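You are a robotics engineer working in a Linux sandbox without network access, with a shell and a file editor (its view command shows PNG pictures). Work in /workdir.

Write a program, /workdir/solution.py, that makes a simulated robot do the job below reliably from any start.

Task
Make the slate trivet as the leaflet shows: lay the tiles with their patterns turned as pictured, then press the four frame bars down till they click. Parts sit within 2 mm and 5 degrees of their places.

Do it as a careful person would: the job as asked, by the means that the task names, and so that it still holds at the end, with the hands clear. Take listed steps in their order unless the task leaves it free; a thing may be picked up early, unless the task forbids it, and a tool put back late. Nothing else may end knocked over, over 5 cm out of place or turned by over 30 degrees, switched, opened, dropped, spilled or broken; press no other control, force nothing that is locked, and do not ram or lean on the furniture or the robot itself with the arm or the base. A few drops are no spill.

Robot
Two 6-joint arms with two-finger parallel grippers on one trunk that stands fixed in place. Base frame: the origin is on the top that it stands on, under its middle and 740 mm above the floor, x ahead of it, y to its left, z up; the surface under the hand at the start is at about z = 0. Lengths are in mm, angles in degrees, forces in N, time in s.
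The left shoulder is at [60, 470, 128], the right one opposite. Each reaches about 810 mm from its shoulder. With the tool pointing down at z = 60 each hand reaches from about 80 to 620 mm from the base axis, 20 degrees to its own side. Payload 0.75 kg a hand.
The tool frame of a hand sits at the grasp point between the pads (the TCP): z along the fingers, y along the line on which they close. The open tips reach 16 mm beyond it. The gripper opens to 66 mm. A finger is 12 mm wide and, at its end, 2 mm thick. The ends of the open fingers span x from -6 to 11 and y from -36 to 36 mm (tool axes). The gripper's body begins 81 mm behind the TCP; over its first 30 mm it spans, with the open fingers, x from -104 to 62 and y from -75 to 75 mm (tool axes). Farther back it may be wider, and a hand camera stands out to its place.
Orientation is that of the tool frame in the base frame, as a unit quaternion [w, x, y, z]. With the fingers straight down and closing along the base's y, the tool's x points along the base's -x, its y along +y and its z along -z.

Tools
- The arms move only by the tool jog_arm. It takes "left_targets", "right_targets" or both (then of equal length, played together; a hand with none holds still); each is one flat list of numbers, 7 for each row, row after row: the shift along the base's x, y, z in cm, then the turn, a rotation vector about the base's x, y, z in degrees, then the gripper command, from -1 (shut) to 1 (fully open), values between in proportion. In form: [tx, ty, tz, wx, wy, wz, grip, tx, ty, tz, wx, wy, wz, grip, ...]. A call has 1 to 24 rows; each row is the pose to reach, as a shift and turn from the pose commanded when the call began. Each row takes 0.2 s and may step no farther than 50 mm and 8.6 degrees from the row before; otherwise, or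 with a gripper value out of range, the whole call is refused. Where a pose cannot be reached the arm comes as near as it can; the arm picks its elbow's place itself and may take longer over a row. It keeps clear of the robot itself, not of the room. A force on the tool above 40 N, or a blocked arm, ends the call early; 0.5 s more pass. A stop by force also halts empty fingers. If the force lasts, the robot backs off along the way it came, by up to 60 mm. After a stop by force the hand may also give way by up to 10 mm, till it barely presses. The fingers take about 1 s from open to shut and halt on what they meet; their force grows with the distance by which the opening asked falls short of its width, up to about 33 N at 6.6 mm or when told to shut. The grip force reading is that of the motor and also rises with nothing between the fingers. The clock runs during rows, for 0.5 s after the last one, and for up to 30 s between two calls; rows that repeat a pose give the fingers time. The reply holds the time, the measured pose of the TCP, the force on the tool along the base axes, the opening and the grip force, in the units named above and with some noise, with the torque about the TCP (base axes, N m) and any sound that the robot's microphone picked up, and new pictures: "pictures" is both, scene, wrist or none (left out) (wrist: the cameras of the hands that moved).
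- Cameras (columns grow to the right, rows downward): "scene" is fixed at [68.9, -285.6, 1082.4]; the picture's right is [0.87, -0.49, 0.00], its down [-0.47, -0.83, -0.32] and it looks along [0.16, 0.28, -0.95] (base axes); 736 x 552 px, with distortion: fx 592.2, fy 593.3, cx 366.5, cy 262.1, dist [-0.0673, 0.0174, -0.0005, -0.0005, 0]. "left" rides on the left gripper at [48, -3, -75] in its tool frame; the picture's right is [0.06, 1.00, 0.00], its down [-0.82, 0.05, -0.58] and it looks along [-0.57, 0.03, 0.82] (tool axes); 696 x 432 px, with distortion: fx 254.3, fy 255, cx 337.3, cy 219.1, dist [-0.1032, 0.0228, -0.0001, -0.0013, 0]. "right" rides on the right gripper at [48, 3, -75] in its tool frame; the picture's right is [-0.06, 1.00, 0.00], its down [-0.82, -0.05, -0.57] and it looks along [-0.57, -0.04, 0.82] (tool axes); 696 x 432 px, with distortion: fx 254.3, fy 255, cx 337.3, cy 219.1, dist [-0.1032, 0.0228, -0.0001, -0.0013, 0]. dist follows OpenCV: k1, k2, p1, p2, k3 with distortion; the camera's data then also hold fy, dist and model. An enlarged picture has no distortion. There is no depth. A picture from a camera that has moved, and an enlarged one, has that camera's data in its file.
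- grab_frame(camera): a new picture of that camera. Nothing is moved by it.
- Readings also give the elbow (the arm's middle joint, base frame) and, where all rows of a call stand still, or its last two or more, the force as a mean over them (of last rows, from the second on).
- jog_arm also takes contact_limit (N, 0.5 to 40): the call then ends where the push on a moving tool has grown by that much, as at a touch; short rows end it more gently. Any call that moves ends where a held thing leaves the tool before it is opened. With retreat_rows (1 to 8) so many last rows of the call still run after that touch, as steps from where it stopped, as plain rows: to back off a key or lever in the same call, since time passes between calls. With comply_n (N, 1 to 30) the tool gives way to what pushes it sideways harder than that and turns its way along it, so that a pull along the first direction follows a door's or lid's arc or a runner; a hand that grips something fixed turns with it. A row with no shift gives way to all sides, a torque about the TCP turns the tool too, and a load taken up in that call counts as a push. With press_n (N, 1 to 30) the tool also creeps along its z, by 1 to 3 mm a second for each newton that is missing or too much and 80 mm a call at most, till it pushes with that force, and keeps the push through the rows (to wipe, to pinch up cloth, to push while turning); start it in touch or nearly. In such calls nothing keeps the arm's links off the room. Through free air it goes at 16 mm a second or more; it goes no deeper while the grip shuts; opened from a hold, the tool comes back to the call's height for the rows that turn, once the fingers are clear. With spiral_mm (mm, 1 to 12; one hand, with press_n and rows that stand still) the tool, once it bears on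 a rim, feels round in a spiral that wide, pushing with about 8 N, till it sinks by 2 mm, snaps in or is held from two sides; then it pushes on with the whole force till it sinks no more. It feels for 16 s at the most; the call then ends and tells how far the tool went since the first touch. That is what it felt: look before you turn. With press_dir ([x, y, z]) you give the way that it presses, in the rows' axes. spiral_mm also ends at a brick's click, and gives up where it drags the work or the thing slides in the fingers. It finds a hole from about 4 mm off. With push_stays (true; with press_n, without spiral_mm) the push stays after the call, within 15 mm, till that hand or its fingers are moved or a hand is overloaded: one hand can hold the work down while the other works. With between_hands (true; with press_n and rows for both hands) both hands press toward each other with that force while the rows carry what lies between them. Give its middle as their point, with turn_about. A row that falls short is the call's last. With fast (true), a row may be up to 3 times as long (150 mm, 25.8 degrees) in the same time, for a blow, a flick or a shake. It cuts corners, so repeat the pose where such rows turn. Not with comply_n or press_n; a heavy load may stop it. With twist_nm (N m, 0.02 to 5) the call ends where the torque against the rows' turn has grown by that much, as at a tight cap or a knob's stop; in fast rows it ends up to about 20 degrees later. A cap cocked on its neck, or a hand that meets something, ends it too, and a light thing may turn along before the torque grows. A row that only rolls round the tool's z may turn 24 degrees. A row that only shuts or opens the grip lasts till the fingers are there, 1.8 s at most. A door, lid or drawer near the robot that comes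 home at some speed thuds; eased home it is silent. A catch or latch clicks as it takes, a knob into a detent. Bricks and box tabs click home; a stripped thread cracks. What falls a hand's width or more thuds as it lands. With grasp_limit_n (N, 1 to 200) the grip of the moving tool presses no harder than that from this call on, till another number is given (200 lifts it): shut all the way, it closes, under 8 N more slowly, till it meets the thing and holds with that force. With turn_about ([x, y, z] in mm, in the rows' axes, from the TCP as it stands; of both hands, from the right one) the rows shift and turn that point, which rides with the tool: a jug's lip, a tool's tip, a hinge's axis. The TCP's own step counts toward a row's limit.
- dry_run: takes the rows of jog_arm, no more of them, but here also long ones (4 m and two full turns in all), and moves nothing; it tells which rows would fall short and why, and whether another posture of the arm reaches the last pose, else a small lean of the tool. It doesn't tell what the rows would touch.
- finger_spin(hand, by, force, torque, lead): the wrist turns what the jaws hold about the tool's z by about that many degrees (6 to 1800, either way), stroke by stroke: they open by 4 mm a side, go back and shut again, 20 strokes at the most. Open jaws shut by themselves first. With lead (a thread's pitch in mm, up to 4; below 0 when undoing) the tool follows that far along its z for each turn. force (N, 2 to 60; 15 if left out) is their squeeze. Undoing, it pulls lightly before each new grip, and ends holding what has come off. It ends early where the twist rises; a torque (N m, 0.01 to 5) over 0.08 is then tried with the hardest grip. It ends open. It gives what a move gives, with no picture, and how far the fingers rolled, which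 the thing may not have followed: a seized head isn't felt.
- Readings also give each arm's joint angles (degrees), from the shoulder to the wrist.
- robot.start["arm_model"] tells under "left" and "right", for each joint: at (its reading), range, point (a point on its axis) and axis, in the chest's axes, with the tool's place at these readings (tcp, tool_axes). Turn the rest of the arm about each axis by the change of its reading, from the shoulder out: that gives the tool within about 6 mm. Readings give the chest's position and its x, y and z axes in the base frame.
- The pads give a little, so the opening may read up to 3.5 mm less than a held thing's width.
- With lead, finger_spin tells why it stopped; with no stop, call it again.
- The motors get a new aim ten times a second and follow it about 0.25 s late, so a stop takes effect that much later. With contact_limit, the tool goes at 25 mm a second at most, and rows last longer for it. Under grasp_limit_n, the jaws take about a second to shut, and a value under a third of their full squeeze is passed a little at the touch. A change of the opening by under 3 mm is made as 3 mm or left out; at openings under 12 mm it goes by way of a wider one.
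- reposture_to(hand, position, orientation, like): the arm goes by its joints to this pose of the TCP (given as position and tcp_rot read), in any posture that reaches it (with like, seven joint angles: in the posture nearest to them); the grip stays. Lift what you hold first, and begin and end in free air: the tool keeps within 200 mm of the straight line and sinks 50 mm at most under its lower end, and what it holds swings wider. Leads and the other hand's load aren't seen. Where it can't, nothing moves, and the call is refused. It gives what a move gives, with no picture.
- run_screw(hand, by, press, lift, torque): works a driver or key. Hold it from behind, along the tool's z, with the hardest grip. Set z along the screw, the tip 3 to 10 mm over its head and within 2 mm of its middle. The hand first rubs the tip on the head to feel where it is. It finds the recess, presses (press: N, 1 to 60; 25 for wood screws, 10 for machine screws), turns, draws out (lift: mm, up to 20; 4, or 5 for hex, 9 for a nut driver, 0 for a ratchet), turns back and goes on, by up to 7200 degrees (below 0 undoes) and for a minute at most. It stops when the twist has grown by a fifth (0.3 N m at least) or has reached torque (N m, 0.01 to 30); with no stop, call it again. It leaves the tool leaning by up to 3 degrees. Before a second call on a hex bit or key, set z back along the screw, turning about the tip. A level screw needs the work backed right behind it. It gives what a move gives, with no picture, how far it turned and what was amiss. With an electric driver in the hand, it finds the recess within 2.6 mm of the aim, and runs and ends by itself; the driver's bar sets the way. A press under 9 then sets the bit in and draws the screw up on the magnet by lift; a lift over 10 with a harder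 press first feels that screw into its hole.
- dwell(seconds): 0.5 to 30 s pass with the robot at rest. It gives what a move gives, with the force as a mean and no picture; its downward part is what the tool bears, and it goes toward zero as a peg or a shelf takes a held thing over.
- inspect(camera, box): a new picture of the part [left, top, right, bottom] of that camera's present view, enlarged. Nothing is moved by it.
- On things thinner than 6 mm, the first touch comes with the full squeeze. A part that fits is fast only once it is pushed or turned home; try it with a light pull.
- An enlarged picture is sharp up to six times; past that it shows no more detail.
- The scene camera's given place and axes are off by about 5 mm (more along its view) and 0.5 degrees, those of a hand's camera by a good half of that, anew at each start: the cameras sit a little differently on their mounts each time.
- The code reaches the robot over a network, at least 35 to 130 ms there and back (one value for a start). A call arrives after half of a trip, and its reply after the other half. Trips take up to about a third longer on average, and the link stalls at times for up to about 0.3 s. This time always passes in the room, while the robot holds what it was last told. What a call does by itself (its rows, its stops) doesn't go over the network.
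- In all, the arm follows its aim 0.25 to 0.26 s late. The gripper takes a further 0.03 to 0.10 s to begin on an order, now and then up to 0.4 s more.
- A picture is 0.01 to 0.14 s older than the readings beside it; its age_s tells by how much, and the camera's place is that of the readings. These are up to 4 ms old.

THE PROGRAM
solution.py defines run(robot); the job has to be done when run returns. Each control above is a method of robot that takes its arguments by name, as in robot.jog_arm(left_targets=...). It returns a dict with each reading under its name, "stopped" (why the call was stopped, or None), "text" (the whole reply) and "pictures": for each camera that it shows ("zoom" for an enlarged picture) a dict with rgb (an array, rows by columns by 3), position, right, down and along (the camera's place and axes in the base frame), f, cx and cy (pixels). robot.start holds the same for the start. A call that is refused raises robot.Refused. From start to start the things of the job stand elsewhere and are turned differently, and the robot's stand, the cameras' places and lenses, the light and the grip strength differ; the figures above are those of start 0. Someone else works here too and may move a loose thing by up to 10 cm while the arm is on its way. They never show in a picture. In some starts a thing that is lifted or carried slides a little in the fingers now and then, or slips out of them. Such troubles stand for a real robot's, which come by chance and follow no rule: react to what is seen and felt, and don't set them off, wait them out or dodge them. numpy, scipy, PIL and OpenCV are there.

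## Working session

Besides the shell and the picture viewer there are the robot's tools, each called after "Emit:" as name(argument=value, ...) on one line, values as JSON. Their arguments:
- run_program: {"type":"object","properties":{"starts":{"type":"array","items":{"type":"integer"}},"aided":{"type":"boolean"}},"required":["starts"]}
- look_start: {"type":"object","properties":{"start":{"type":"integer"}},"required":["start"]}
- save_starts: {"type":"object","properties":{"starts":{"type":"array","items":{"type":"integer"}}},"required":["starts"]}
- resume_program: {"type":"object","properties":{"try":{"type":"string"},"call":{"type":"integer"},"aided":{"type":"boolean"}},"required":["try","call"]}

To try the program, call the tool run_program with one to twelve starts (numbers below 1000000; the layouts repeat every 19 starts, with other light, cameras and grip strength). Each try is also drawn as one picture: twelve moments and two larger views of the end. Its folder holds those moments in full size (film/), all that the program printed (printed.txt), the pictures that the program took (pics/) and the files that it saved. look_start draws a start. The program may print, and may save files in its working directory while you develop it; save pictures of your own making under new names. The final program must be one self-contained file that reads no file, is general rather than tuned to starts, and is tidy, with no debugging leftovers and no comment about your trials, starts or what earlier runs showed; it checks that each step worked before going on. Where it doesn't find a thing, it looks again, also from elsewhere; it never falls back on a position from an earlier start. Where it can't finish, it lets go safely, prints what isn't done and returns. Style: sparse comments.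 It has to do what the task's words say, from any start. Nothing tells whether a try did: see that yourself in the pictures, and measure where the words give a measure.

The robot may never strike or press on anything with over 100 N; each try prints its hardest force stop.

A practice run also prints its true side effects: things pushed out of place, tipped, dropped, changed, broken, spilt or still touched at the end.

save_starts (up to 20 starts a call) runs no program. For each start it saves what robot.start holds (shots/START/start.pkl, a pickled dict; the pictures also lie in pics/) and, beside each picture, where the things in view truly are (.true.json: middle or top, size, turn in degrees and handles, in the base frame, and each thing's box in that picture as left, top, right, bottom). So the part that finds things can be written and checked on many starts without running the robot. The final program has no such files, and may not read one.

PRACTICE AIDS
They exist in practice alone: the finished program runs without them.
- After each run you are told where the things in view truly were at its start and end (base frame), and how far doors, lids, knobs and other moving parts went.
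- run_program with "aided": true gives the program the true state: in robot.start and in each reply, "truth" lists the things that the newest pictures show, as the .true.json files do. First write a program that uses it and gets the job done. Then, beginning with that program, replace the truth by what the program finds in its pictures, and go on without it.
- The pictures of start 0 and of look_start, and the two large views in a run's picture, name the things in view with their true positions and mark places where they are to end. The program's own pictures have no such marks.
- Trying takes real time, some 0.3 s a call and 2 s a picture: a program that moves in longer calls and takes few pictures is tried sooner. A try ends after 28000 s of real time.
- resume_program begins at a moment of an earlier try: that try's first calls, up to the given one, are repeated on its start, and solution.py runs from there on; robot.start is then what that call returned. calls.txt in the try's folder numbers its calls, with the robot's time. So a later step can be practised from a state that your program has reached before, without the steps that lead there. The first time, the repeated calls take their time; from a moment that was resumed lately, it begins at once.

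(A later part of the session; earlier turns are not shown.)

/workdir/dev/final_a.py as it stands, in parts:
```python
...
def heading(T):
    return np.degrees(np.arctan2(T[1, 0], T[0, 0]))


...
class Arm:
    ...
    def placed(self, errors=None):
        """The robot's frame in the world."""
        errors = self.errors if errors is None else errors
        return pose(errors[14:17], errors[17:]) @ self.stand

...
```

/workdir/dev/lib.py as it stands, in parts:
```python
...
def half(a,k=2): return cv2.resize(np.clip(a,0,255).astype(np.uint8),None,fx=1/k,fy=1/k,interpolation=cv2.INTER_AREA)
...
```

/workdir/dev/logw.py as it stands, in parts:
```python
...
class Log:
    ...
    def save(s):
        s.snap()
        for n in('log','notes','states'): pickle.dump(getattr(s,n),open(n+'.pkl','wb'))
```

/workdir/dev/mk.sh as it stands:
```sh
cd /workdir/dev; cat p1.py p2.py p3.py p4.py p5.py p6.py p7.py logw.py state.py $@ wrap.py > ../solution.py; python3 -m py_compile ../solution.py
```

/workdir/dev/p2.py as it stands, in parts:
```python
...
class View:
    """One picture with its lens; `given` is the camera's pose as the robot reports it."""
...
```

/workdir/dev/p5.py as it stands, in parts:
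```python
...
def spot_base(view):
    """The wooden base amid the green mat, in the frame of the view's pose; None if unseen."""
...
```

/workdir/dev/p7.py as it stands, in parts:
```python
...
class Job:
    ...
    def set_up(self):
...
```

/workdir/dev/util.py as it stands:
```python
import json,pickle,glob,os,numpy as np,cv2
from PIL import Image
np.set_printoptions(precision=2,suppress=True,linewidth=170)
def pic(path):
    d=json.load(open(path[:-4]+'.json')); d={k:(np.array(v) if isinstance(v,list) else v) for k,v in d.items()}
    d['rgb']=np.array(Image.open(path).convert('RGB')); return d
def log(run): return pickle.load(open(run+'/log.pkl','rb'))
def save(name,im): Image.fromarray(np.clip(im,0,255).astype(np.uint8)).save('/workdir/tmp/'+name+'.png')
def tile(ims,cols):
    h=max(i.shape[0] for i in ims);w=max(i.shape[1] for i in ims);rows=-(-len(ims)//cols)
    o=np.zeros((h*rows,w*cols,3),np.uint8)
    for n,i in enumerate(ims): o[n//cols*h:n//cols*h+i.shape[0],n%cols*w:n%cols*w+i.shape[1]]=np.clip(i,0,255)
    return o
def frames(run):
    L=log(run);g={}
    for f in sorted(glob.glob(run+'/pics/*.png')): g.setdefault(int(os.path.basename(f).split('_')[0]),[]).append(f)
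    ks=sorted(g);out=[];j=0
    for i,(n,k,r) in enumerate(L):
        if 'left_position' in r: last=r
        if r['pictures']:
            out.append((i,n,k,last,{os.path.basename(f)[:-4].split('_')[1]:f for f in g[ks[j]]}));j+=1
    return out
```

```bash
cd /workdir/dev; cat logw.py state.py wrap.py R.py res.py; cat p6.py | head -70
```

```text
import pickle
class Log:
    def __init__(s,robot):
        s.r=robot; s.start=robot.start; s.Refused=robot.Refused; s.log=[('start',{},s.strip(robot.start))]; s.last=robot.start; s.notes=[]; s.job=None; s.states={}; s.base=0
    def strip(s,r):
        d={k:v for k,v in r.items() if k!='pictures'}
        d['pictures']={c:{k:v for k,v in p.items() if k!='rgb'} for c,p in (r.get('pictures') or {}).items()}
        return d
    def snap(s):
        if s.job:
            st=get_state(s.job);st['rest']={k:v for k,v in st['rest'].items() if k not in('set_up','survey')}
            s.states[len(s.log)-1+s.base]=st
    def __getattr__(s,n):
        f=getattr(s.r,n)
        def g(**k):
            s.snap()
            r=f(**k); s.log.append((n,k,s.strip(r)))
            if 'left_position' in r: s.last=r
            return r
        return g
    def save(s):
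        s.snap()
        for n in('log','notes','states'): pickle.dump(getattr(s,n),open(n+'.pkl','wb'))
import pickle,copy
def get_state(j):
    ix=lambda L,x: next((i for i,y in enumerate(L) if y is x),None)
    return copy.deepcopy(dict(arms=[{k:v for k,v in a.__dict__.items() if k not in('robot','strains')} for a in j.arms],
      parts=[dict({k:v for k,v in p.__dict__.items() if k not in("place","size")},place=ix(j.places,p.place)) for p in j.parts],
      checked=[p.checked for p in j.places],active=ix(j.arms,j.active),held=ix(j.parts,j.held),in_hand=j.in_hand,
      rest={k:v for k,v in j.__dict__.items() if k not in('robot','arms','parts','places','active','held','in_hand','set_up','survey','busy','lost')}))
def set_state(s,robot,fresh=None):
    j=Job.__new__(Job);j.robot=robot;j.places=leaflet();j.lost=[];j.arms=[];j.parts=[]
    for d in s['arms']:
        a=Arm.__new__(Arm);a.__dict__.update(d);a.robot=robot;a.strains={};a.__dict__.setdefault('sounds',Counter());a.rest=shifted(270,a.sign*430,220);j.arms.append(a)
    for d in s['parts']:
        p=Part(d['kind'],d['T']);p.__dict__.update({k:v for k,v in d.items() if k!='size'})
        if d['place'] is not None: p.place=j.places[d['place']];p.place.part=p
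        j.parts.append(p)
    for p,c in zip(j.places,s.get('checked',[False]*16)): p.checked=c
    j.active=None if s['active'] is None else j.arms[s['active']]
    j.held=None if s['held'] is None else j.parts[s['held']];j.in_hand=s['in_hand'];j.busy,j.failed,j.surveys,j.setbacks,j.clicks=None,[],0,Counter(),0;j.__dict__.update(s['rest'])
    return j

np.set_printoptions(precision=2,suppress=True,linewidth=170)
_look=Arm.look
def _look2(self,*a,**k):
    v=_look(self,*a,**k);rb=self.robot;v.index=len(rb.log)-1
    rb.notes.append(dict(index=v.index,side=self.side,pose=v.pose.copy(),eye=self.eye.copy(),opening=self.opening,q=v.q,tag=getattr(rb,'tag',None) if 'tag' in rb.__dict__ else None,placed=self.placed()))
    return v
Arm.look=_look2
def run(robot):
    global RB
    RB=rb=Log(robot)
    try:
        if 'RESUME' in globals():
            import base64
            rb.base=RESUME_CALL
            rb.job=j=set_state(pickle.loads(base64.b64decode(RESUME)),rb)
            if 'experiment' in globals(): experiment(j)
            else:
                j.set_up=lambda:None
                first=[1];sv=j.survey
                def survey(*a,**k):
                    if first: first.pop()
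                    else: sv(*a,**k)
                j.survey=survey
                j.work()
        else:
            rb.job=j=Job(rb)
            if 'experiment' in globals(): experiment(j)
            else: j.work()
    finally: rb.save()
def say(*a):
    with open('say.txt','a') as f: print(f"[{len(RB.log)-1+RB.base}]",*a,file=f)
def tag(t): RB.tag=t

RESUME_CALL=61
RESUME=b'gASVYywAAAAAAAB9lCiMBGFybXOUXZQofZQojARzaWRllIwEbGVmdJSMBHNpZ26USwGMBHplcm+UjBZudW1weS5fY29yZS5tdWx0aWFycmF5lIwMX3JlY29uc3RydWN0lJOUjAVudW1weZSMB25kYXJyYXmUk5RLAIWUQwFilIeUUpQoSwFLBoWUaAuMBWR0eXBllJOUjAJmOJSJiIeUUpQoSwOMATyUTk5OSv////9K/////0sAdJRiiUMwH4XrUbieP0BSuB6F61EeQClcj8L1SFRA7FG4HoXrwT8K16NwPQpXQGZmZmZmZj9AlHSUYowGbGltaXRzlGgKaA1LAIWUaA+HlFKUKEsBSwZLAoaUaBeJQ2AAAAAAAOBlwAAAAAAA4GVAAAAAAAAAWsAAAAAAAIBRQAAAAAAAAABAAAAAAABAZkAAAAAAAOBlwAAAAAAA4GVAAAAAAABAWsAAAAAAAIBfQAAAAAAA4GXAAAAAAADgZUCUdJRijAZwaXZvdHOUaApoDUsAhZRoD4eUUpQoSwFLBksDhpRoF4lDkAAAAAAAAE5AmpmZmZlhfUAAAAAAAABUQAAAAAAAAE5AmpmZmZlhfUAAAAAAAABgQAAAAAAAAGJAZ2ZmZmYmekCamZmZmRl6QDMzMzMzo3NAmpmZmZmZc0AAAAAAAGB6QGZmZmZm9nhANDMzMzNTcEAzMzMzM4N6QGZmZmZm3nhAzczMzMxccEAAAAAAAPhzQJR0lGKMBGF4ZXOUaApoDUsAhZRoD4eUUpQoSwFLBksDhpRoF4lDkAAAAAAAAAAAAAAAAAAAAADQ3P/////vv6fjxaXSxuA/5Dqps+k/6z8AAAAAAAAAAKfjxaXSxuA/5Dqps+k/6z8AAAAAAAAAAJW3juI7Puu/Op1g76nF4D9IW+IjItaWvwadntYsx+A/p/2Ceao/6z98WXeDA3tkvyjo6YWWfY0/WuUtyncqeL+ih8oPAv/vP5R0lGKMBHRvb2yUaApoDUsAhZRoD4eUUpQoSwFLBEsEhpRoF4lDgL3DXaQz/++/4HbO9L0haj8rg4KWatWLv5qZmZmZyXhASgm2cXV5aT/AegAY0f/vP97M5ZEDQXg/Z2ZmZmZmcEBdUeT8KN+LP8yIK+0XFHg/irEVixn/778AAAAAABBsQAAAAAAAAAAAAAAAAAAAAAAAAAAAAAAAAAAAAAAAAPA/lHSUYowFc3RhbmSUaApoDUsAhZRoD4eUUpQoSwFLBEsEhpRoF4lDgAAAAAAAAPA/AAAAAAAAAAAAAAAAAAAAAAAAAAAAoHfAAAAAAAAAAAAAAAAAAADwPwAAAAAAAAAAAAAAAAAAAAAAAAAAAAAAAAAAAAAAAAAAAAAAAAAA8D8AAAAAAAA2wAAAAAAAAAAAAAAAAAAAAAAAAAAAAAAAAAAAAAAAAPA/lHSUYowGZXJyb3JzlGgKaA1LAIWUaA+HlFKUKEsBSxSFlGgXiUOg8Jcu5/eLz78P5hUGJJHjP0K5WNVtgem/jA2213AL5T/kkf1ivY0GQDPZcb4kVue/MGbI6lg9fD9DEucw3VyWv3WBpHxMpIc/XJwgQHsnib8EMG8D+CiEvyv6u5avMuu//sIjjwAF7j8IFOom7Lr6P9I1Hm6qSZM/BUDGKwJZcL/gROcjBAl6v/gYqA0wGgZAjWDbtyCUAkAYEUmcQdPgP5R0lGKMCXNpZ2h0aW5nc5RdlChoCmgNSwCFlGgPh5RSlChLAUsGhZRoF4lDMAGNtlNCo0tA9PL1ITizQEBgk4OOUQlMQHbvj0PllOK/1IVyHVHbVkBhhZoaZ4RLQJR0lGJoCmgNSwCFlGgPh5RSlChLAUsESwSGlGgXiUOAErJcuwf77z+Ea9POq+OLP4odloR/aaA/1m8CJuvfPsCjaIDJI4+IvxBmPWYB9e8/cWHl2wLMqb/2Hf/4zAxOQHw696jKvaC/T3xeEZ+VqT+ARdFOYfHvP7j+6EHTC1xAAAAAAAAAAAAAAAAAAAAAA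AAAAAAAAAAAAAAAAAAA8D+UdJRiaApoDUsAhZRoD4eUUpQoSwFLBoWUaBeJQzCP37bz/JzCPzFAndePesQ/ZmghVbcjvz8T4Ju2OijaPy3E6wSyG9k/JLoHBz/c1j+UdJRih5RoCmgNSwCFlGgPh5RSlChLAUsGhZRoF4lDMI6iqJKAg05AJNNdkk30N0AJeyXzHnZQQA50fdw39CLAaKwnx4DIVEAOXrwuKPNOQJR0lGJoCmgNSwCFlGgPh5RSlChLAUsESwSGlGgXiUOA9frRHE6F7z9FjhdEyWdev5mmvmG0Eca/ID1SxUeXSMDsAGsd8Rk7PzjTM9K1/+8/EPPpx1Y0gb+o/Z153HZMQFQQKAAEEsY/o7XJ8P3MgD+HRHSnBoXvP7PHitDPJGJAAAAAAAAAAAAAAAAAAAAAAAAAAAAAAAAAAAAAAAAA8D+UdJRiaApoDUsAhZRoD4eUUpQoSwFLBoWUaBeJQzD7HCukRfvAP6qCgpgtk8A/bYDWzHs9vz+POxE826XXP0E2Vxawzdg/bfAi3PFO1z+UdJRih5RoCmgNSwCFlGgPh5RSlChLAUsGhZRoF4lDMBCoWo8k5kZAdHDo9AIQNkDAhjKmMOtUQOW5wAeIhilANH+G33D+TkBeVMY3HSRIwJR0lGJoCmgNSwCFlGgPh5RSlChLAUsESwSGlGgXiUOAPPJkpMyFgD97gs59j/zvP9at1tw1f5w/NyAQ0x5U/j+th7wDgs3uvwEt8UR1fS0/Agk7xaZX0T8sMuxYb59WQI3IP1GvVdE/yrke3lqrnb+Fx3RBNsruP7B4c9DXOFJAAAAAAAAAAAAAAAAAAAAAAAAAAAAAAAAAAAAAAAAA8D+UdJRiaApoDUsAhZRoD4eUUpQoSwFLBoWUaBeJQzCl4wFK4LbAPwH+JNM5dcA/TexE/zaFvz/VyrRtLhbXP930ip/ZvdY/DLUccaGo1j+UdJRih5RoCmgNSwCFlGgPh5RSlChLAUsGhZRoF4lDME+oBbDOn01Ajy/ESCbgP0Bojb3uoKBQQGFVbKmcRPO/sFL/d6MIVEDh03UqBHtbwJR0lGJoCmgNSwCFlGgPh5RSlChLAUsESwSGlGgXiUOAEl68XDZ877+yzyKxn9zGP2QF71fu3W8/FEvu1ADUSMBLuQuRAt7Gv7PAp7gpeu+/JExu4RK4lr8qQrIjsYJEQGialMOS2yG/PGiFfK8Ql7915B3p6/3vP4MRjQI7qFFAAAAAAAAAAAAAAAAAAAAAAAAAAAAAAAAAAAAAAAAA8D+UdJRiaApoDUsAhZRoD4eUUpQoSwFLBoWUaBeJQzCjIAdnQc/AP6DDvvy6FsI/eDBZ/0MWvz/SuRJWj0zXPzOx6HP7Atc/3fHavA+a1j+UdJRih5RoCmgNSwCFlGgPh5RSlChLAUsGhZRoF4lDMLmEFn5SPklAls8uRD1OQkB1d/iXcyhPQOM7QtkjNyhALzcTDASpVEB12ghecIZRQJR0lGJoCmgNSwCFlGgPh5RSlChLAUsESwSGlGgXiUOA9F3G+sEc7T+1OVVbnKnWv9Tt7CT3u8s/2kNtOO29PMDFNKYKAPXVP0WI2boT7e0//4RimPN8tj/3dX2CdIdIQCLWkIEX682/yH7mNhHcdr/ExyIJ8xzvP/YfoXHCQExAAAAAAAAAAAAAAAAAAAAAAAAAAAAAAAAAAAAAAAAA8D+UdJRiaApoDUsAhZRoD4eUUpQoSwFLBoWUaBeJQzBMUTm3Q+7CP9yKh3Wgl8o/S6EvKgdGvz9MzZY2uBjZPw4Ckvj9Wtc/roUZzs3n1z+UdJRih5RljARyZXN0lGgKaA1LAIWUaA+HlFKUKEsBSwRLBIaUaBeJQ4AAAAAAAADwPwAAAAAAAAAAAAAAAAAAAAAAAAAAAOBwQAAAAAAAAAAAAAAAAAAA8D8AAAAAAAAAAAAAAAAA4HpAAAAAAAAAAAAAAAAAAAAAAAAAAAAAAPA/AAAAAACAa0AAAAAAAAAAAAAAAAAAAAAAAAAAAAAAAAAAAAAAAADwP5R0lGKMBnNvdW5kc5SMC2NvbGxlY3Rpb25zlIwHQ291bnRlcpSTlH2UhZRSlIwBcZRoCmgNSwCFlGgPh5RSlChLAUsGhZRoF4lDMDRI0Hvf8UVAQjTDqcdVE8AQXS3OP21WQMaxcliKiyTABZO7y5iPVEC/iXpxiS1GQJR0lGKMB29wZW5pbmeUR0BQeZmZmZmajAVmb3JjZZRoCmgNSwCFlGgPh5RSlChLAUsDhZRoF4lDGJqZmZmZmQFAMzMzMzMz47/NzMzMzMz8P5R0lGKMA2FpbZRoCmgNSwCFlGgPh5RSlChLAUsGhZRoF4lDMGAqnQEk+UVAvGqWyr97FMBBjGyQOYNWQ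LPOtTKoKiTAYHNLmU+XVEBE9q6jlFVGQJR0lGKMBXNsYWNrlGgKaA1LAIWUaA+HlFKUKEsBSwaFlGgXiUMwAAAAAAAAAAAAAAAAAAAAAAAAAAAAAAAAAAAAAAAAAAAAAAAAAAAAAAAAAAAAAAAAlHSUYowEYmlhc5RoCmgNSwCFlGgPh5RSlChLAUsGhZRoF4lDMACwiDMXEq0/oGczDYJf0r8AMS8/wvnVP8DEOG+JOMg/AGyBPzbbvj+AQjYamQXUP5R0lGKMBGdyaXCUR0BQgAAAAAAAjAVtb3VudJRoCmgNSwCFlGgPh5RSlChLAUsESwSGlGgXiUOAbWrNDwkzrz9vnnjCkB3qv+lRhWa/Y+K/QNGum/jgR0B/Rq1OxfDvP2ZOhtnq26k/xrTZwWh3oT8ACkUiLLj7v0acKI/ZZFM/JQrYcgZs4r92raNJWSrqP95xBOP/71LAAAAAAAAAAAAAAAAAAAAAAAAAAAAAAAAAAAAAAAAA8D+UdJRijANleWWUaApoDUsAhZRoD4eUUpQoSwFLBEsEhpRoF4lDgG4mKQnGca+/CVNAA5sX6j8waX+QyGviP/eftLovQETA6iFDOInw7z/qjxP8G6KpP7lhgHVrNqI/cz6rgfX6/r/EnaPaMSAoP0BTCCPHdOI/7c3fRi8k6r+DYQR5/MNVQAAAAAAAAAAAAAAAAAAAAAAAAAAAAAAAAAAAAAAAAPA/lHSUYnV9lChoBIwFcmlnaHSUaAZK/////2gHaApoDUsAhZRoD4eUUpQoSwFLBoWUaBeJQzDhehSuR6FOQIXrUbgehTdAj8L1KFxvSEB7FK5H4Xqkv5qZmZmZGVtAKVyPwvWITkCUdJRiaBxoCmgNSwCFlGgPh5RSlChLAUsGSwKGlGgXiUNgAAAAAADgZcAAAAAAAOBlQAAAAAAAAFrAAAAAAACAUUAAAAAAAAAAQAAAAAAAQGZAAAAAAADgZcAAAAAAAOBlQAAAAAAAQFrAAAAAAACAX0AAAAAAAOBlwAAAAAAA4GVAlHSUYmgjaApoDUsAhZRoD4eUUpQoSwFLBksDhpRoF4lDkAAAAAAAAE5AZmZmZmZefcAAAAAAAABUQAAAAAAAAE5AZmZmZmZefcAAAAAAAABgQJqZmZmZ+WFAmZmZmZnRc8BmZmZmZrZ3QM3MzMzMbG1AzczMzMy8YsBmZmZmZn57QM3MzMzMlHFANDMzMzOTUMCamZmZmWF9QJqZmZmZiXFAZ2ZmZmbmUMBmZmZmZtZ2QJR0lGJoKmgKaA1LAIWUaA+HlFKUKEsBSwZLA4aUaBeJQ5AAAAAAAAAAAAAAAAAAAAAA0Nz/////7z/fm6+27w7svyl2Qu2ixd4/AAAAAAAAAADfm6+27w7svyl2Qu2ixd4/AAAAAAAAAAD4QjwIflPdP7C9JB9evuo/nEhqdwZe0z+ZQdD2lg7sv/cO4QPlxt4/tngYOQ6pQ7/HgVmwWfx4vzcg7YnHMIm/5SXzVDr/77+UdJRiaDFoCmgNSwCFlGgPh5RSlChLAUsESwSGlGgXiUOADrfYP9z/779uo4BGKlZkv8lSDfq8pXW/mpmZmZmBcUAORpXecM1jvzAL1A1b/+8/2sYGUkM0ib80MzMzMzNRwFZRenRWxXU/f75beHQtib9P3R3kQ//vv2ZmZmZm5nBAAAAAAAAAAAAAAAAAAAAAAAAAAAAAAAAAAAAAAAAA8D+UdJRiaDhoCmgNSwCFlGgPh5RSlChLAUsESwSGlGgXiUOAAAAAAAAA8D8AAAAAAAAAAAAAAAAAAAAAAAAAAACgd8AAAAAAAAAAAAAAAAAAAPA/AAAAAAAAAAAAAAAAAAAAAAAAAAAAAAAAAAAAAAAAAAAAAAAAAADwPwAAAAAAADbAAAAAAAAAAAAAAAAAAAAAAAAAAAAAAAAAAAAAAAAA8D+UdJRiaD9oCmgNSwCFlGgPh5RSlChLAUsUhZRoF4lDoOCbMr0A2rY/nc7oZhdk37+uYqaKXlXlP8Jkbqseer0/oL/l27aK2T+Iwfy5H7Tuv9lE1aDZ/LY/56/0ir4Xt7/5UAd0/z/APzLd+5v8fr8/1WnppLr/lD+H+ZcAA/nxvw+xaoqWPNu/TBAXRC/y/D/QPS/0ZkRUv/nKQvTMlJ8/x/543ei7wD+PVdhRH33/P23R6OFoYOG/UhRMUs2J5T+UdJRiaEZdlChoCmgNSwCFlGgPh5RSlChLAUsGhZRoF4lDMF6ddGKv0EtAyJt94fFpQEBiQlerujNMQHr5Cb/UDea/SLlXX3O4VkDh//gHhulLQJR0lGJoCmgNSwCFlGgPh5RSlChLAUsESwSGlGgXiUOASZHpVdX+7z8Uryj0IECRvy/OmQGhf1A/zHkt+zUkQMBm5/aop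zuRP+vZMRvp/e8/qrRt8jvYjj/i/hW3lP1JwOwg5D65plS/5DCCgTnOjr9kxyMTEf/vP3TuXIW1MF1AAAAAAAAAAAAAAAAAAAAAAAAAAAAAAAAAAAAAAAAA8D+UdJRiaApoDUsAhZRoD4eUUpQoSwFLBoWUaBeJQzCbWRr7Sc/APynhuRUTXMM/gDgbTb38vj+/C487cF3ZP3kjfV+Dv9c/e38f7z/e1j+UdJRih5RoCmgNSwCFlGgPh5RSlChLAUsGhZRoF4lDMHs+9zzJRk5ACdulEgEmOEC18675mmdQQCPE3Nio/CHAM+VzoSdLVUBiM26hsdVOQJR0lGJoCmgNSwCFlGgPh5RSlChLAUsESwSGlGgXiUOAuvm08BOH7z+qRRuMD7F8v2iMdGus5MW/B/7s3CssScAtmM6ryhp/P2S7y127/+8/Mop2fZvbZj8Ho/qlMgxNwODVfYHZ48U/H1w7i5SUcL+E1g3gP4fvP/Q+hLsqRmJAAAAAAAAAAAAAAAAAAAAAAAAAAAAAAAAAAAAAAAAA8D+UdJRiaApoDUsAhZRoD4eUUpQoSwFLBoWUaBeJQzDdUv5JizfAP+FYsCtAlMA/aHKNrs8Qvz+yD6tKMafXPzY/IesNwtc/xfeFM6ht1z+UdJRih5RoCmgNSwCFlGgPh5RSlChLAUsGhZRoF4lDMIU9VqDaxUZAXZB9EO6KNkDDJrcy0MtUQJo5eTQczyhA6bow5wcXUEAaq5ClIuZHwJR0lGJoCmgNSwCFlGgPh5RSlChLAUsESwSGlGgXiUOAiIFxhhHZYD9NOUf/Dv3vv6K/i62EW5s/jnMjiGcr7r+BUMXyx/LuP4fd7h6vrXO/2BPMDQZF0L8iVwph7HhXwOoVoI+hRdA/FfHQbmn+mj+zT3n42u/uP4fmc1jC2lFAAAAAAAAAAAAAAAAAAAAAAAAAAAAAAAAAAAAAAAAA8D+UdJRiaApoDUsAhZRoD4eUUpQoSwFLBoWUaBeJQzCVePcq35LBP73PKRgQssA/E0ptzKXNvz/AM/tIljXXP1DqH6un9NY/eJpyUNy01j+UdJRih5RoCmgNSwCFlGgPh5RSlChLAUsGhZRoF4lDMBNWFJ4tk01AyO5P/PVXQED4xPR28GRQQMMeCCksG+u/PUyAAhOGVECHzpVrDVBbwJR0lGJoCmgNSwCFlGgPh5RSlChLAUsESwSGlGgXiUOAoMa9uSp777+qxglW+/TGv02/j1maOzq/id/lrMzRScAjM6weGfPGP0SJ8CICee+/6GMcfeTGlz9rIm+zd4NDwBa8p26Tq3K/b8UxU2FRlz/vc+Jpyv3vP5JK4oOPhlFAAAAAAAAAAAAAAAAAAAAAAAAAAAAAAAAAAAAAAAAA8D+UdJRiaApoDUsAhZRoD4eUUpQoSwFLBoWUaBeJQzCcVSv6vf/AP8l1I9CGaMI/v0Q5piUovz8rmd2/JGbXPz30z61jF9c/Ynv3L3+f1j+UdJRih5RoCmgNSwCFlGgPh5RSlChLAUsGhZRoF4lDMKtwRi7/zEhAkrsRTqlFQkCsUWuqTVFPQM5LvBtXXipAHmjtHFftVEDysMhi9GNRQJR0lGJoCmgNSwCFlGgPh5RSlChLAUsESwSGlGgXiUOAyfieCUUa7T+u60QwBrLWPyvfWDE2yss/D0v87EdDPMBHg2QrarbVv4w1gC1r6e0/2sXzObQKu782g2pzc7ZIwK1EQrZpxc6/rdgxGCLzlj8GM3VIpA3vPyBDVIX4t0xAAAAAAAAAAAAAAAAAAAAAAAAAAAAAAAAAAAAAAAAA8D+UdJRiaApoDUsAhZRoD4eUUpQoSwFLBoWUaBeJQzDpA0tT61DBP5mDlqWFYsM/iV9A70MUvz8izJsD+lHXP0btQYTWBtc/kpkHgcAU1z+UdJRih5RlaKdoCmgNSwCFlGgPh5RSlChLAUsESwSGlGgXiUOAAAAAAAAA8D8AAAAAAAAAAAAAAAAAAAAAAAAAAADgcEAAAAAAAAAAAAAAAAAAAPA/AAAAAAAAAAAAAAAAAOB6wAAAAAAAAAAAAAAAAAAAAAAAAAAAAADwPwAAAAAAgGtAAAAAAAAAAAAAAAAAAAAAAAAAAAAAAAAAAAAAAAAA8D+UdJRiaK5osX2UhZRSlGi1aApoDUsAhZRoD4eUUpQoSwFLBoWUaBeJQzCI6URsJKojQI0FOx4v7jrAo26Fs7tsXEBqvEvaio3ZPxpqhtOjEVdAJNXlG14lJkCUdJRiaLxHQFB5mZmZmZpovWgKaA1LAIWUaA+HlFKUKEsBSwOFlGgXiUMYMzMzMzMz07+amZmZmZnZPzMzMzMzM9M/lHSUYmjEaApoDUsAhZRoD4eUUpQoSwFLBoWUaBeJQzCp2DY1C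GklQDGJlweqODrAjX3iExKTXEBaWe4wor/kv7vD6xZI2VZA4JpFeL7xJ0CUdJRiaMtoCmgNSwCFlGgPh5RSlChLAUsGhZRoF4lDMAAAAAAAAAAAAAAAAAAAAAAAAAAAAAAAAAAAAAAAAAAAAAAAAAAAAAAAAAAAAAAAAJR0lGJo0mgKaA1LAIWUaA+HlFKUKEsBSwaFlGgXiUMwEPIejzzu6z+Ai2/UorDmPwB1hy4wK+M/yBsKzzPD8L+AL1NN3i3sv8Bb/MUFxuw/lHSUYmjZR0BQgAAAAAAAaNpoCmgNSwCFlGgPh5RSlChLAUsESwSGlGgXiUOA83/fIsdLrr/2qCuGhh3qv8ZE14hQZeK/KNiKyOASSEDWALdcpPHvP8GdAL/jeai/Bc/p5njcob/ADQpmIlICQFuCu3TWMVA/1LfahPht4r9e9ZkN+yjqP3zEd74Q1lLAAAAAAAAAAAAAAAAAAAAAAAAAAAAAAAAAAAAAAAAA8D+UdJRiaOFoCmgNSwCFlGgPh5RSlChLAUsESwSGlGgXiUOAixG8w+eKsD+el9/+bx7qP52oJvs1X+I/tKueRLcVR8ADqAW63O7vP3kK+FU5pqu/CZ2MBdMyor8HZShTZ+WUv9e4zjSZUmA/DS8n9y9o4j8ZU35MCS3qv814OHcet1dAAAAAAAAAAAAAAAAAAAAAAAAAAAAAAAAAAAAAAAAA8D+UdJRidWWMBXBhcnRzlF2UKH2UKIwEa2luZJSMBHJ1c3SUjAFUlGgKaA1LAIWUaA+HlFKUKEsBSwRLBIaUaBeJQ4CgPUf2FpDpP/B1kj0tP+M/Z1678TdwhL9POoXFylZYQEmUb9FXP+O/LtZy3XeQ6T+NrVDHDgBTP66f40Gg7WbAtRldt6LBgT8Tv+8cxsp0PxER0yeW/+8/gFqCicmlF8AAAAAAAAAAAAAAAAAAAAAAAAAAAAAAAAAAAAAAAADwP5R0lGKMBXNjb3JllGgIjAZzY2FsYXKUk5RoFIwCZjiUiYiHlFKUKEsDaBhOTk5K/////0r/////SwB0lGJDCAdcvA+7qEFAlIaUUpSMBm51ZGdlZJSJjARmYWNllE6MA3RvcJROjAVwbGFjZZROdX2UKGqqAQAAjANzdW6UaqwBAABoCmgNSwCFlGgPh5RSlChLAUsESwSGlGgXiUOATr3V2rGC2L/jv0SQ9oztvxUu/mXuH5i/QAlqDrdwWUCni9S/JY/tP/3nFRMAhNi/rUrSnqTXU79Swb+A61xwwM5S2+EbMYC/a3mzYXHClr9qFs9guP3vP8Ar2qtTsx/AAAAAAAAAAAAAAAAAAAAAAAAAAAAAAAAAAAAAAAAA8D+UdJRiarMBAABqtQEAAGq4AQAAQwhg82zOgeY5QJSGlFKUar0BAACJar4BAABOar8BAABOasABAABOdX2UKGqqAQAAaqsBAABqrAEAAGgKaA1LAIWUaA+HlFKUKEsBSwRLBIaUaBeJQ4AEsUuKf/HvP2Rp0wzZZK4/gvLE5yjxbb8SOLKLLGhmwDjEuGItc66/i1A6Z3zc7z802/q57E6yvxxkq+iB0XJAWvgKAs7dQ79dwByh31SyPyt+rfr36u8/wI0lODZcEsAAAAAAAAAAAAAAAAAAAAAAAAAAAAAAAAAAAAAAAADwP5R0lGJqswEAAGq1AQAAargBAABDCLOFk6Kqzj1AlIaUUpRqvQEAAIlqvgEAAE5qvwEAAE5qwAEAAE51fZQoaqoBAABqqwEAAGqsAQAAaApoDUsAhZRoD4eUUpQoSwFLBEsEhpRoF4lDgKVeZaCmG+8/V9kHlsLtzT/lGf06F8aRv5TC+NLnwDTA20TkF8ntzb9Jv+zN5hzvP3baMjr9fWA/fhc2e7r0cMCBBKu+WcORP6mXzDfiNmE/5sRp0b/+7z9ACT4zkQsYwAAAAAAAAAAAAAAAAAAAAAAAAAAAAAAAAAAAAAAAAPA/lHSUYmqzAQAAarUBAABquAEAAEMIuIq0Act3QUCUhpRSlGq9AQAAiWq+AQAATmq/AQAATmrAAQAATnV9lChqqgEAAIwEZ3JheZRqrAEAAGgKaA1LAIWUaA+HlFKUKEsBSwRLBIaUaBeJQ4BQSutqQPbvPxruTt1g26e/K5W1pJl+jb8wdKMNvVFSQLIY7+Z5Aag/D+FqPUL17z825njUQwuVP7XJZz2BdXBACHkVfKd+iz/oWX0o3bWVv7REZpBr/e8/wAd42ydxFsAAAAAAAAAAAAAAAAAAAAAAAAAAAAAAAAAAAAAAAADwP5R0lGJqswEAAGq1AQAAargBAABDCIZtVuehMDlAlIaUUpRqvQEAAIlqvgEAAE5qvwEAAE5qwAEAAE51fZQoaqoBAABqwgEAAGqsAQAAaApoD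UsAhZRoD4eUUpQoSwFLBEsEhpRoF4lDgJ8yKGlLpu2/r9RwdRAT2D983t5pLEJlv3b+ogTUv1fAZT2QpZcQ2L/G3YFMiaTtv2Kzyay8TZe/zrz8jVxCcEAyNm9MgXSGv+MA4LfCl5S/snFSztn97z8AhwFWLH8MwAAAAAAAAAAAAAAAAAAAAAAAAAAAAAAAAAAAAAAAAPA/lHSUYmqzAQAAarUBAABquAEAAEMI/blauL55PUCUhpRSlGq9AQAAiWq+AQAATmq/AQAATmrAAQAATnV9lChqqgEAAIwGY29ybmVylGqsAQAAaApoDUsAhZRoD4eUUpQoSwFLBEsEhpRoF4lDgD7z0Sldpq+/LObZuP3v779tfVXLG7OCv2h1JgwPbTZAcNu3GFDr7z8wVtaPCXevv4YlKK9bOqK/A+LW8dokaMDxltjqsOehPxtt/TbYKIe/eWdeEXf67z8glCkdO0ogwAAAAAAAAAAAAAAAAAAAAAAAAAAAAAAAAAAAAAAAAPA/lHSUYmqzAQAAarUBAABquAEAAEMIMp9S2tSAQECUhpRSlGq9AQAAiWq+AQAATmq/AQAATmrAAQAATnV9lChqqgEAAGr2AQAAaqwBAABoCmgNSwCFlGgPh5RSlChLAUsESwSGlGgXiUOA+3X+OqESsj+ZrHb/vOrvP1voexd4+oy/QPq6O/kUIMAAoZbsUurvv8Edy8uiIbI/mD35B0bJkD9mOTZ2ZnFwQN4Cq2DUxJE/TV0gsReIij/jPGg6FP7vP4AT8DT7fgrAAAAAAAAAAAAAAAAAAAAAAAAAAAAAAAAAAAAAAAAA8D+UdJRiarMBAABqtQEAAGq4AQAAQwiRgTJBG644QJSGlFKUar0BAACJar4BAABOar8BAABOasABAABOdX2UKGqqAQAAavYBAABqrAEAAGgKaA1LAIWUaA+HlFKUKEsBSwRLBIaUaBeJQ4BYkKppBfrvP+B+g4yhjqO/GOWarNc4ND+YpzAt7gYgwLA5Xk+vjaM/c2f2/ov27z/sWrm7BtKdvxCWSIt5pmZAAHJX4c1ZSj80wxI4i8+dP/yYT3SG/O8/gJwIS8bxBsAAAAAAAAAAAAAAAAAAAAAAAAAAAAAAAAAAAAAAAADwP5R0lGJqswEAAGq1AQAAargBAABDCCVNdPh3tzZAlIaUUpRqvQEAAIlqvgEAAE5qvwEAAE5qwAEAAE51fZQoaqoBAABq4QEAAGqsAQAAaApoDUsAhZRoD4eUUpQoSwFLBEsEhpRoF4lDgINqi7zN2e4/a+OdYHj90D9LvkymkPh/P7BSKN48SlTArYKXFhv80L/oIOQzzdnuPzknT6ZHDIW/SlLPsy7heMB1HiEmv/+Ev+rI1I67DIA/N1nHWlH/7z8QH5wdtHcwwAAAAAAAAAAAAAAAAAAAAAAAAAAAAAAAAAAAAAAAAPA/lHSUYmqzAQAAarUBAABquAEAAEMIEmLITPQ3P0CUhpRSlGq9AQAAiWq+AQAATmq/AQAATmrAAQAATnV9lChqqgEAAGr2AQAAaqwBAABoCmgNSwCFlGgPh5RSlChLAUsESwSGlGgXiUOAZphv1qlp7j+vaZa84OfTv0RMEcvNx2G/xMlQHO+9SUAUdw7sUm3TPwk/PdSEuu0/tfrZWGkWy79UoEmap5N4wBDUET+8XbE/BC0nT92oyT9nBLcJckbvP8AwEgH+wSjAAAAAAAAAAAAAAAAAAAAAAAAAAAAAAAAAAAAAAAAA8D+UdJRiarMBAABqtQEAAGq4AQAAQwhZd0I/H7c9QJSGlFKUar0BAACJar4BAABOar8BAABOasABAABOdX2UKGqqAQAAaqsBAABqrAEAAGgKaA1LAIWUaA+HlFKUKEsBSwRLBIaUaBeJQ4Bh2K2Onp3uP7ZLW1ejDKc/0rJX/WJl0j+5RmkiiLpcQNf8AXCh0Ku/HYydZ3Hx7z/RrfjkYRKZP81TNF7TFGdA6AtMi/VK0r8mNZjEGv2jv/CgVBy6o+4/QHiMw/d9GsAAAAAAAAAAAAAAAAAAAAAAAAAAAAAAAAAAAAAAAADwP5R0lGJqswEAAGq1AQAAargBAABDCJU8+N5kFihAlIaUUpRqvQEAAIlqvgEAAE5qvwEAAE5qwAEAAE51fZQoaqoBAACMBXNob3J0lGqsAQAAaApoDUsAhZRoD4eUUpQoSwFLBEsEhpRoF4lDgJ3G2Tmpx+o/pPKXEFh84T/rVc2S76qgP+opFntnYVVAjcLtzupC4b+1GLtS5QTqP6xTbtycA8w/mavFOiF9d0COZwQf1da3P4fyxJgkscm/h7UA6/E07z8AAqtE3hMQwAAAAAAAAAAAAAAAAAAAAAAAAAAAAAAAAAAAAAAAAPA/lHSUYmqzAQAAa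rUBAABquAEAAEMIvm/54fCJJ0CUhpRSlGq9AQAAiWq+AQAATmq/AQAATmrAAQAATnV9lChqqgEAAGozAgAAaqwBAABoCmgNSwCFlGgPh5RSlChLAUsESwSGlGgXiUOAiM144tv/7z9W8iLVjh4KvxR2QCyWCXi/cBPboO5NFsDZCFifO/8QP0GYviD5/+8/9CRA7Qn3ZD8CBmGEmwV1wNHjRcluCXg/DrdAjL73ZL+qGvsE1f/vP0AxG6Q4BRDAAAAAAAAAAAAAAAAAAAAAAAAAAAAAAAAAAAAAAAAA8D+UdJRiarMBAABqtQEAAGq4AQAAQwisTTTB8udRQJSGlFKUar0BAACJar4BAABOar8BAABOasABAABOdX2UKGqqAQAAjARsb25nlGqsAQAAaApoDUsAhZRoD4eUUpQoSwFLBEsEhpRoF4lDgJarM259+T8/SVSgKsL97z+BHTZRrvKXv0pn9gR5u2PAUNqcN93/77+CDHT0ZGFEP+i2Rbnkc3c/qL5jD1qBYUDkD825gIF3P3eTa9DY8Zc/++aWB6D97z8A4wCN7cMHwAAAAAAAAAAAAAAAAAAAAAAAAAAAAAAAAAAAAAAAAPA/lHSUYmqzAQAAarUBAABquAEAAEMIqEZ6kX8eTkCUhpRSlGq9AQAAiWq+AQAATmq/AQAATmrAAQAATnV9lChqqgEAAGpIAgAAaqwBAABoCmgNSwCFlGgPh5RSlChLAUsESwSGlGgXiUOAFH5c8hBhwj/F3v/uvcjsvxtGq5i9aNq/1GdaX3XsZ8AAZfAi2oPvPwV6UyzW3sU/D1aZEcJ5nr+03UkzN/VhwHBJUbwR57g/QMHowES82b/TBoH4DCLtPyDq2xaJfSPAAAAAAAAAAAAAAAAAAAAAAAAAAAAAAAAAAAAAAAAA8D+UdJRiarMBAABqtQEAAGq4AQAAQwj+0MRh9l5SQJSGlFKUar0BAACJar4BAABOar8BAABOasABAABOdWWMB2NoZWNrZWSUXZQoiYmJiYmJiYmJiYmJiYmJiWWMBmFjdGl2ZZRLAIwEaGVsZJROjAdpbl9oYW5klE5op32UKIwGZmFpbGVklF2UjAhzZXRiYWNrc5RosX2UhZRSlIwHc3VydmV5c5RLAXV1Lg=='
import sys,glob,pickle,base64
d='/workdir/runs/'+sys.argv[1];s=pickle.load(open(d+'/states.pkl','rb'))[int(sys.argv[2])]
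open('/workdir/dev/R.py','w').write(f'\nRESUME_CALL={sys.argv[2]}\nRESUME={base64.b64encode(pickle.dumps(s))!r}\n');print(d)


# ---------------------------------------------------------------- planning

def box_distance(points, T, size):
    beyond = abs(apply(inv(T), points)) - np.asarray(size) / 2
    return length(np.maximum(beyond, 0)) + np.minimum(beyond.max(-1), 0)


def filled(low, high, step):
    axes = [np.linspace(a, b, int((b - a) / step) + 2) for a, b in zip(low, high)]
    return np.array(list(itertools.product(*axes)))


GRIPPER = np.vstack([filled((-60, -75, 97), (108, 75, 130), 26), filled((-80, -25, 78), (-40, 25, 130), 30),
                     filled((-60, -50, 160), (115, 50, 200), 45), filled((-35, -35, 235), (35, 35, 270), 45)])


def hand_points(opening):
    finger = [(x, y, z) for z in (0, 3, 6, 10, 15, 22, 32, 44, 57)
              for x in (-6 - 0.21 * z, 0, 6 + 0.26 * z) for y in (0.05 * z, 2 + 0.415 * z)]
    finger = np.vstack([finger, KNUCKLE]) + Y * opening / 2
    return np.vstack([finger, finger * (1, -1, 1), GRIPPER])


def clearance(points, robot, parts):
    """How far the points stay from the furniture, the robot, the base and these parts."""
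    own = apply(inv(robot), points)
    x, y, z = points.T
    mat = shifted(*MAT.mean(0), TABLE_TOP), (*(MAT[1] - MAT[0]), 2 * (MAT_TOP - TABLE_TOP))
    pegs = length(points[:, None, :2] - PEG_FEET[:, :2]).min(1) - PEG_RADIUS
    gaps = [z - TABLE_TOP, box_distance(points, *mat), np.maximum(pegs, z - PEG_TOP),
            box_distance(points, shifted(z=MAT_TOP), (*(BASE + 16), -2 * MAT_TOP)),
            length(own[:, :2]) - np.where(own[:, 2] < 80, 58, 36),
            length(abs(own[:, :2]) - (60, 470)) - np.where(own[:, 2] < 25, 115, 90),
            np.maximum.reduce([0.87 * (132 + 0.55 * z - x), abs(y) - 226, z - 290])]
    return min(gap.min() for gap in gaps + [box_distance(points, *part.box()) for part in parts])


def resting(part):
    """The part's pose, raised to where it does not sink into the mat or the table."""
    points = apply(part.T, filled(-part.size / 2, part.size / 2, 12))
    on_mat = ((points[:, :2] > MAT[0] + 8) & (points[:, :2] < MAT[1] - 8)).all(1)
    return shifted(z=max(0, (np.where(on_mat, MAT_TOP, TABLE_TOP) - points[:, 2]).max() - 0.5)) @ part.T


class Place:
    """Where a part belongs, and the turns about the vertical with which it looks the same."""

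    def __init__(self, kind, x, y, yaw, turns):
        self.kind, self.part, self.checked = kind, None, False
        self.T = pose(Z * yaw, (x, y, SIZES[kind][2] / 2))
        self.poses = [self.T @ pose(Z * turn) for turn in range(0, 360, 360 // turns)]

    def nearest(self, T):
        return min(self.poses, key=lambda P: abs(wrap(heading(P) - heading(T))))

    def has_about(self, part):
        """Whether the part lies so nearly in place that fingertips can slide it there."""
        turn, shift = gap(self.nearest(part.T), part.T)
        return part.kind == self.kind and length(turn) < 25 and length(shift[:2]) < 20

    def distance(self, part):
        return box_distance(apply(self.T, filled(-SIZES[self.kind] / 2, SIZES[self.kind] / 2, 9)), *part.box()).min()


def leaflet():
    """The places, in the order of the leaflet's steps."""
    return ([Place("sun", 0, s * PITCH / 2, -90 * s, 1) for s in (-1, 1)]
            + [Place("rust", a * PITCH, b * PITCH / 2, 0, 4) for a, b in SIGNS]
```

```bash
cd /workdir/dev; cat > g5.py <<'E'
from lib import *
r='/workdir/runs/029_start91/pics/'
v=View(pic(r+'000_scene.png'))
print(spot_base(v)[:3,3], heading(spot_base(v)))
ims=[pic(r+f'{n:03d}_zoom.png')['rgb'] for n in (12,14,19,21,25,33,36,40,43,47)]
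print(ims[0].shape)
save('c91',tile([half(i,2) for i in ims],3))
E
python3 g5.py; grep -h "^errors" ../runs/02[5-8]*/say.txt | head -60
```

```text
[351.   3.  22.] 0.0
(434, 696, 3)
```

View /workdir/tmp/c91.png

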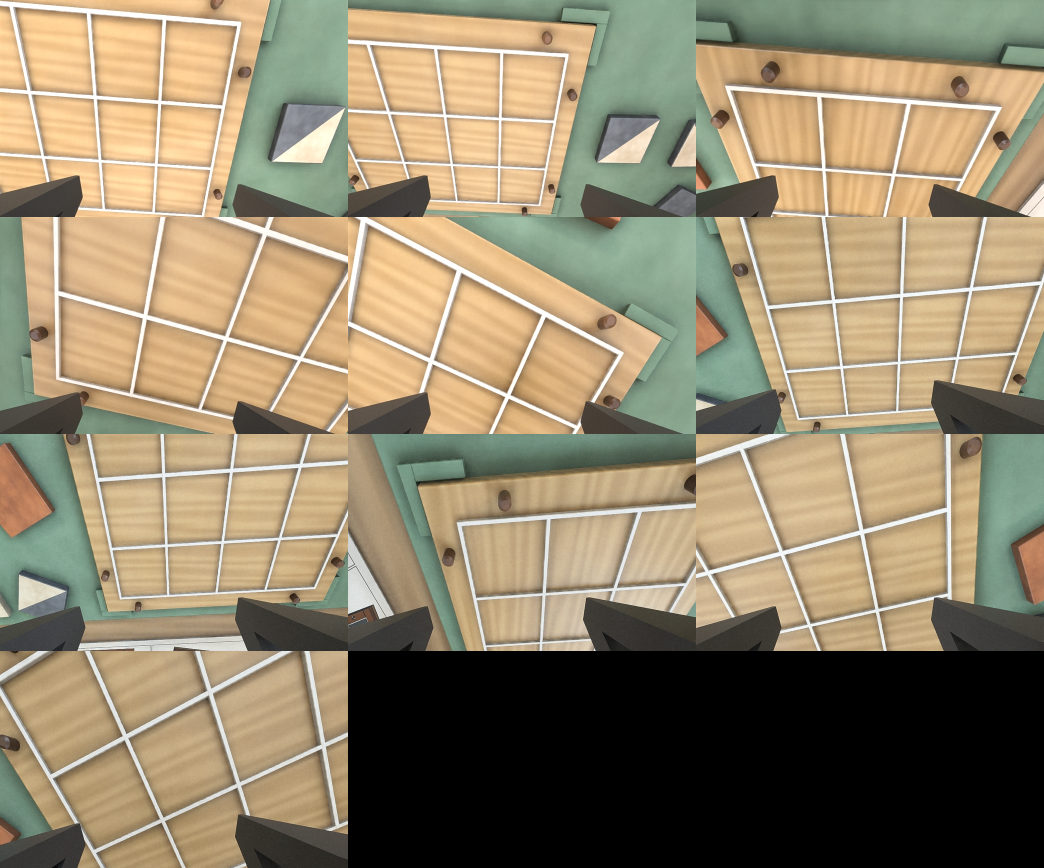

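```bash
cd /workdir/dev; cat > y1.py <<'E'

def experiment(j):
    j.set_up()
    print([a.placed()[:3,3] for a in j.arms]); print([a.errors for a in j.arms])
E
sh mk.sh y1.py; grep -h "errors" ../runs/027*/say.txt | head -30 | cut -c1-250
```

```text
[20] errors [-0.91 -0.27  0.36  2.33  1.01 -0.22 -0.02 -0.06  0.22  0.03  0.   -1.1   0.67  1.91  0.01  0.01  0.01  9.54  9.35  0.67] [-326.47   51.32  -21.24]
[35] errors [ 0.7   0.36 -0.45 -2.48 -1.5   1.69  0.04 -0.13  0.04 -0.04 -0.05 -0.88 -0.52  1.17 -0.    0.01  0.17 -2.43  9.31  0.3 ] [-338.55   50.34  -21.63]
[18] errors [ 0.6   0.42 -0.47 -2.21  0.7  -1.18 -0.06 -0.12 -0.2  -0.2  -0.04 -0.55 -0.93  1.18  0.    0.01 -0.06 -3.96 -7.82  0.21] [-382.01  -49.42  -21.7 ]
[32] errors [-0.05 -0.45  0.32  0.46 -0.17 -2.43  0.1   0.01  0.14 -0.02  0.06  0.51  0.04  1.74 -0.    0.02  0.11 -2.55 -9.82  0.45] [-380.48  -52.52  -21.43]
[19] errors [  0.05   0.77  -1.28   0.26  -1.16   6.28  -0.01  -0.07   0.29   0.2    0.16  -1.76  -0.18   1.04   0.01   0.     0.24 -17.     8.73   0.09] [-388.57  -97.81  -21.9 ]
[31] errors [-0.22 -0.17  0.2   2.27  1.6  -1.31 -0.05 -0.03 -0.14  0.04  0.03 -0.85 -0.65  0.77 -0.02 -0.01 -0.08  1.74  0.97  0.35] [-370.4  -103.53  -21.69]
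[19] errors [  0.45   0.05   0.06  -0.48   1.81   1.46  -0.05  -0.09   0.13   0.     0.03  -1.63  -0.75   1.63   0.     0.02   0.23 -12.06  -3.08   0.53] [-372.09    1.47  -21.33]
[35] errors [ -0.18  -0.29  -0.27   2.61   0.57   1.82   0.1   -0.09  -0.13  -0.09  -0.05   0.36  -0.75   0.93   0.02   0.03  -0.44 -16.79 -11.54   0.03] [-376.75   -2.75  -21.78]
[19] errors [ -0.26   0.26  -0.75   1.29  -0.7    2.26   0.01  -0.18  -0.02  -0.13   0.06  -0.23   0.76   1.08  -0.01   0.03   0.3  -14.03  12.78   0.21] [-385.72  -49.19  -21.6 ]
[35] errors [ 0.88 -0.41  0.32 -2.19 -1.29  1.88  0.19  0.01  0.05 -0.09 -0.05 -1.68 -0.05  1.65  0.    0.02 -0.07 -9.11 10.21  0.28] [-381.19  -49.36  -21.59]
[20] errors [-0.07  0.44 -0.61  0.69  2.63 -0.91  0.05 -0.05  0.05 -0.13 -0.03 -2.01 -0.19  1.63  0.01 -0.    0.15  2.36 -7.93  0.32] [-372.67    3.11  -21.69]
[36] errors [  0.02  -0.37   0.5   -0.     0.58  -0.83   0.07  -0.08  -0.08   0.11   0.01  -0.18  -0.87   1.36  -0.01   0.02   0.18  -3.35 -11.99   0.66] [-378.39   -1.16  -21.19]
[19] errors [-0.94  0.4  -0.77  4.2   2.    0.24 -0.14 -0.21 -0.13 -0.12  0.01  0.82  0.46  0.55 -0.02  0.03  0.35  2.7   7.9   0.01] [-326.99  -45.11  -21.8 ]
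[34] errors [-0.16 -0.17  0.06  1.78 -0.5  -1.99  0.02 -0.04  0.04 -0.22  0.06 -1.44  0.82  1.49 -0.    0.01 -0.01  0.48 -3.68  0.27] [-329.53  -54.63  -21.67]
[19] errors [  0.16   0.88  -1.32  -0.23  -0.95   0.37  -0.18  -0.2   -0.11   0.01   0.01  -2.02  -0.43   0.96  -0.01   0.03   0.28 -11.74  -0.11   0.15] [-287.51  -49.49  -21.71]
[33] errors [  1.05   0.55  -0.54  -4.24  -1.68   1.15   0.1    0.02  -0.24  -0.16  -0.04  -0.25  -0.73   1.7   -0.02  -0.02   0.09 -14.51   0.67   0.4 ] [-290.43  -47.76  -21.69]
[19] errors [-0.42  0.55 -0.72  1.3   1.24 -1.17 -0.09 -0.12 -0.1   0.22 -0.04 -1.55 -1.04  1.08  0.    0.01  0.14  2.84  1.21  0.29] [-279.17    3.51  -21.67]
[35] errors [ 0.48  0.33 -0.21 -2.15  1.01 -0.71 -0.07 -0.19  0.09 -0.15  0.02  0.46 -0.33  1.29  0.    0.02  0.31 -0.47 -1.6   0.33] [-282.49   -0.12  -21.55]
[20] errors [  1.5    0.47  -0.69  -6.42  -3.57  -1.59   0.08  -0.04   0.06  -0.13  -0.04  -1.54   0.31   1.65   0.01  -0.01  -0.22 -22.7    2.58   0.17] [-397.73   -5.    -21.91]
[36] errors [ 0.56  0.19 -0.21 -0.97  0.26 -0.69  0.02 -0.09 -0.13  0.09  0.01 -1.11 -0.82  1.57 -0.    0.02 -0.02 -4.44  8.37  0.48] [-379.45   -0.51  -21.37]
[19] errors [ 0.11  0.7  -0.75 -0.47  1.49 -2.22 -0.05 -0.06 -0.06 -0.19 -0.06 -1.8  -0.4   1.33  0.01 -0.    0.08 -3.58 -1.81  0.34] [-327.52  -47.26  -21.69]
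[34] errors [ 0.51  0.32 -0.19 -1.11 -0.05 -2.87  0.05 -0.03  0.13 -0.15  0.07  0.23 -0.82  2.41 -0.02 -0.    0.12 -7.82 -5.06  0.68] [-331.72  -50.75  -21.32]
[19] errors [  0.04   0.52  -0.87   0.63   0.16   0.36   0.03  -0.08   0.03  -0.15   0.    -1.47  -0.42   1.25   0.     0.01   0.5  -15.29  -0.62   0.45] [-380.89  -48.78  -21.47]
[34] errors [  0.4   -0.21  -0.13  -0.09   0.11   1.71   0.12  -0.    -0.05  -0.11  -0.05   0.19  -1.04   1.35   0.     0.01  -0.15 -13.75  -5.94   0.15] [-379.87  -49.98  -21.78]
```

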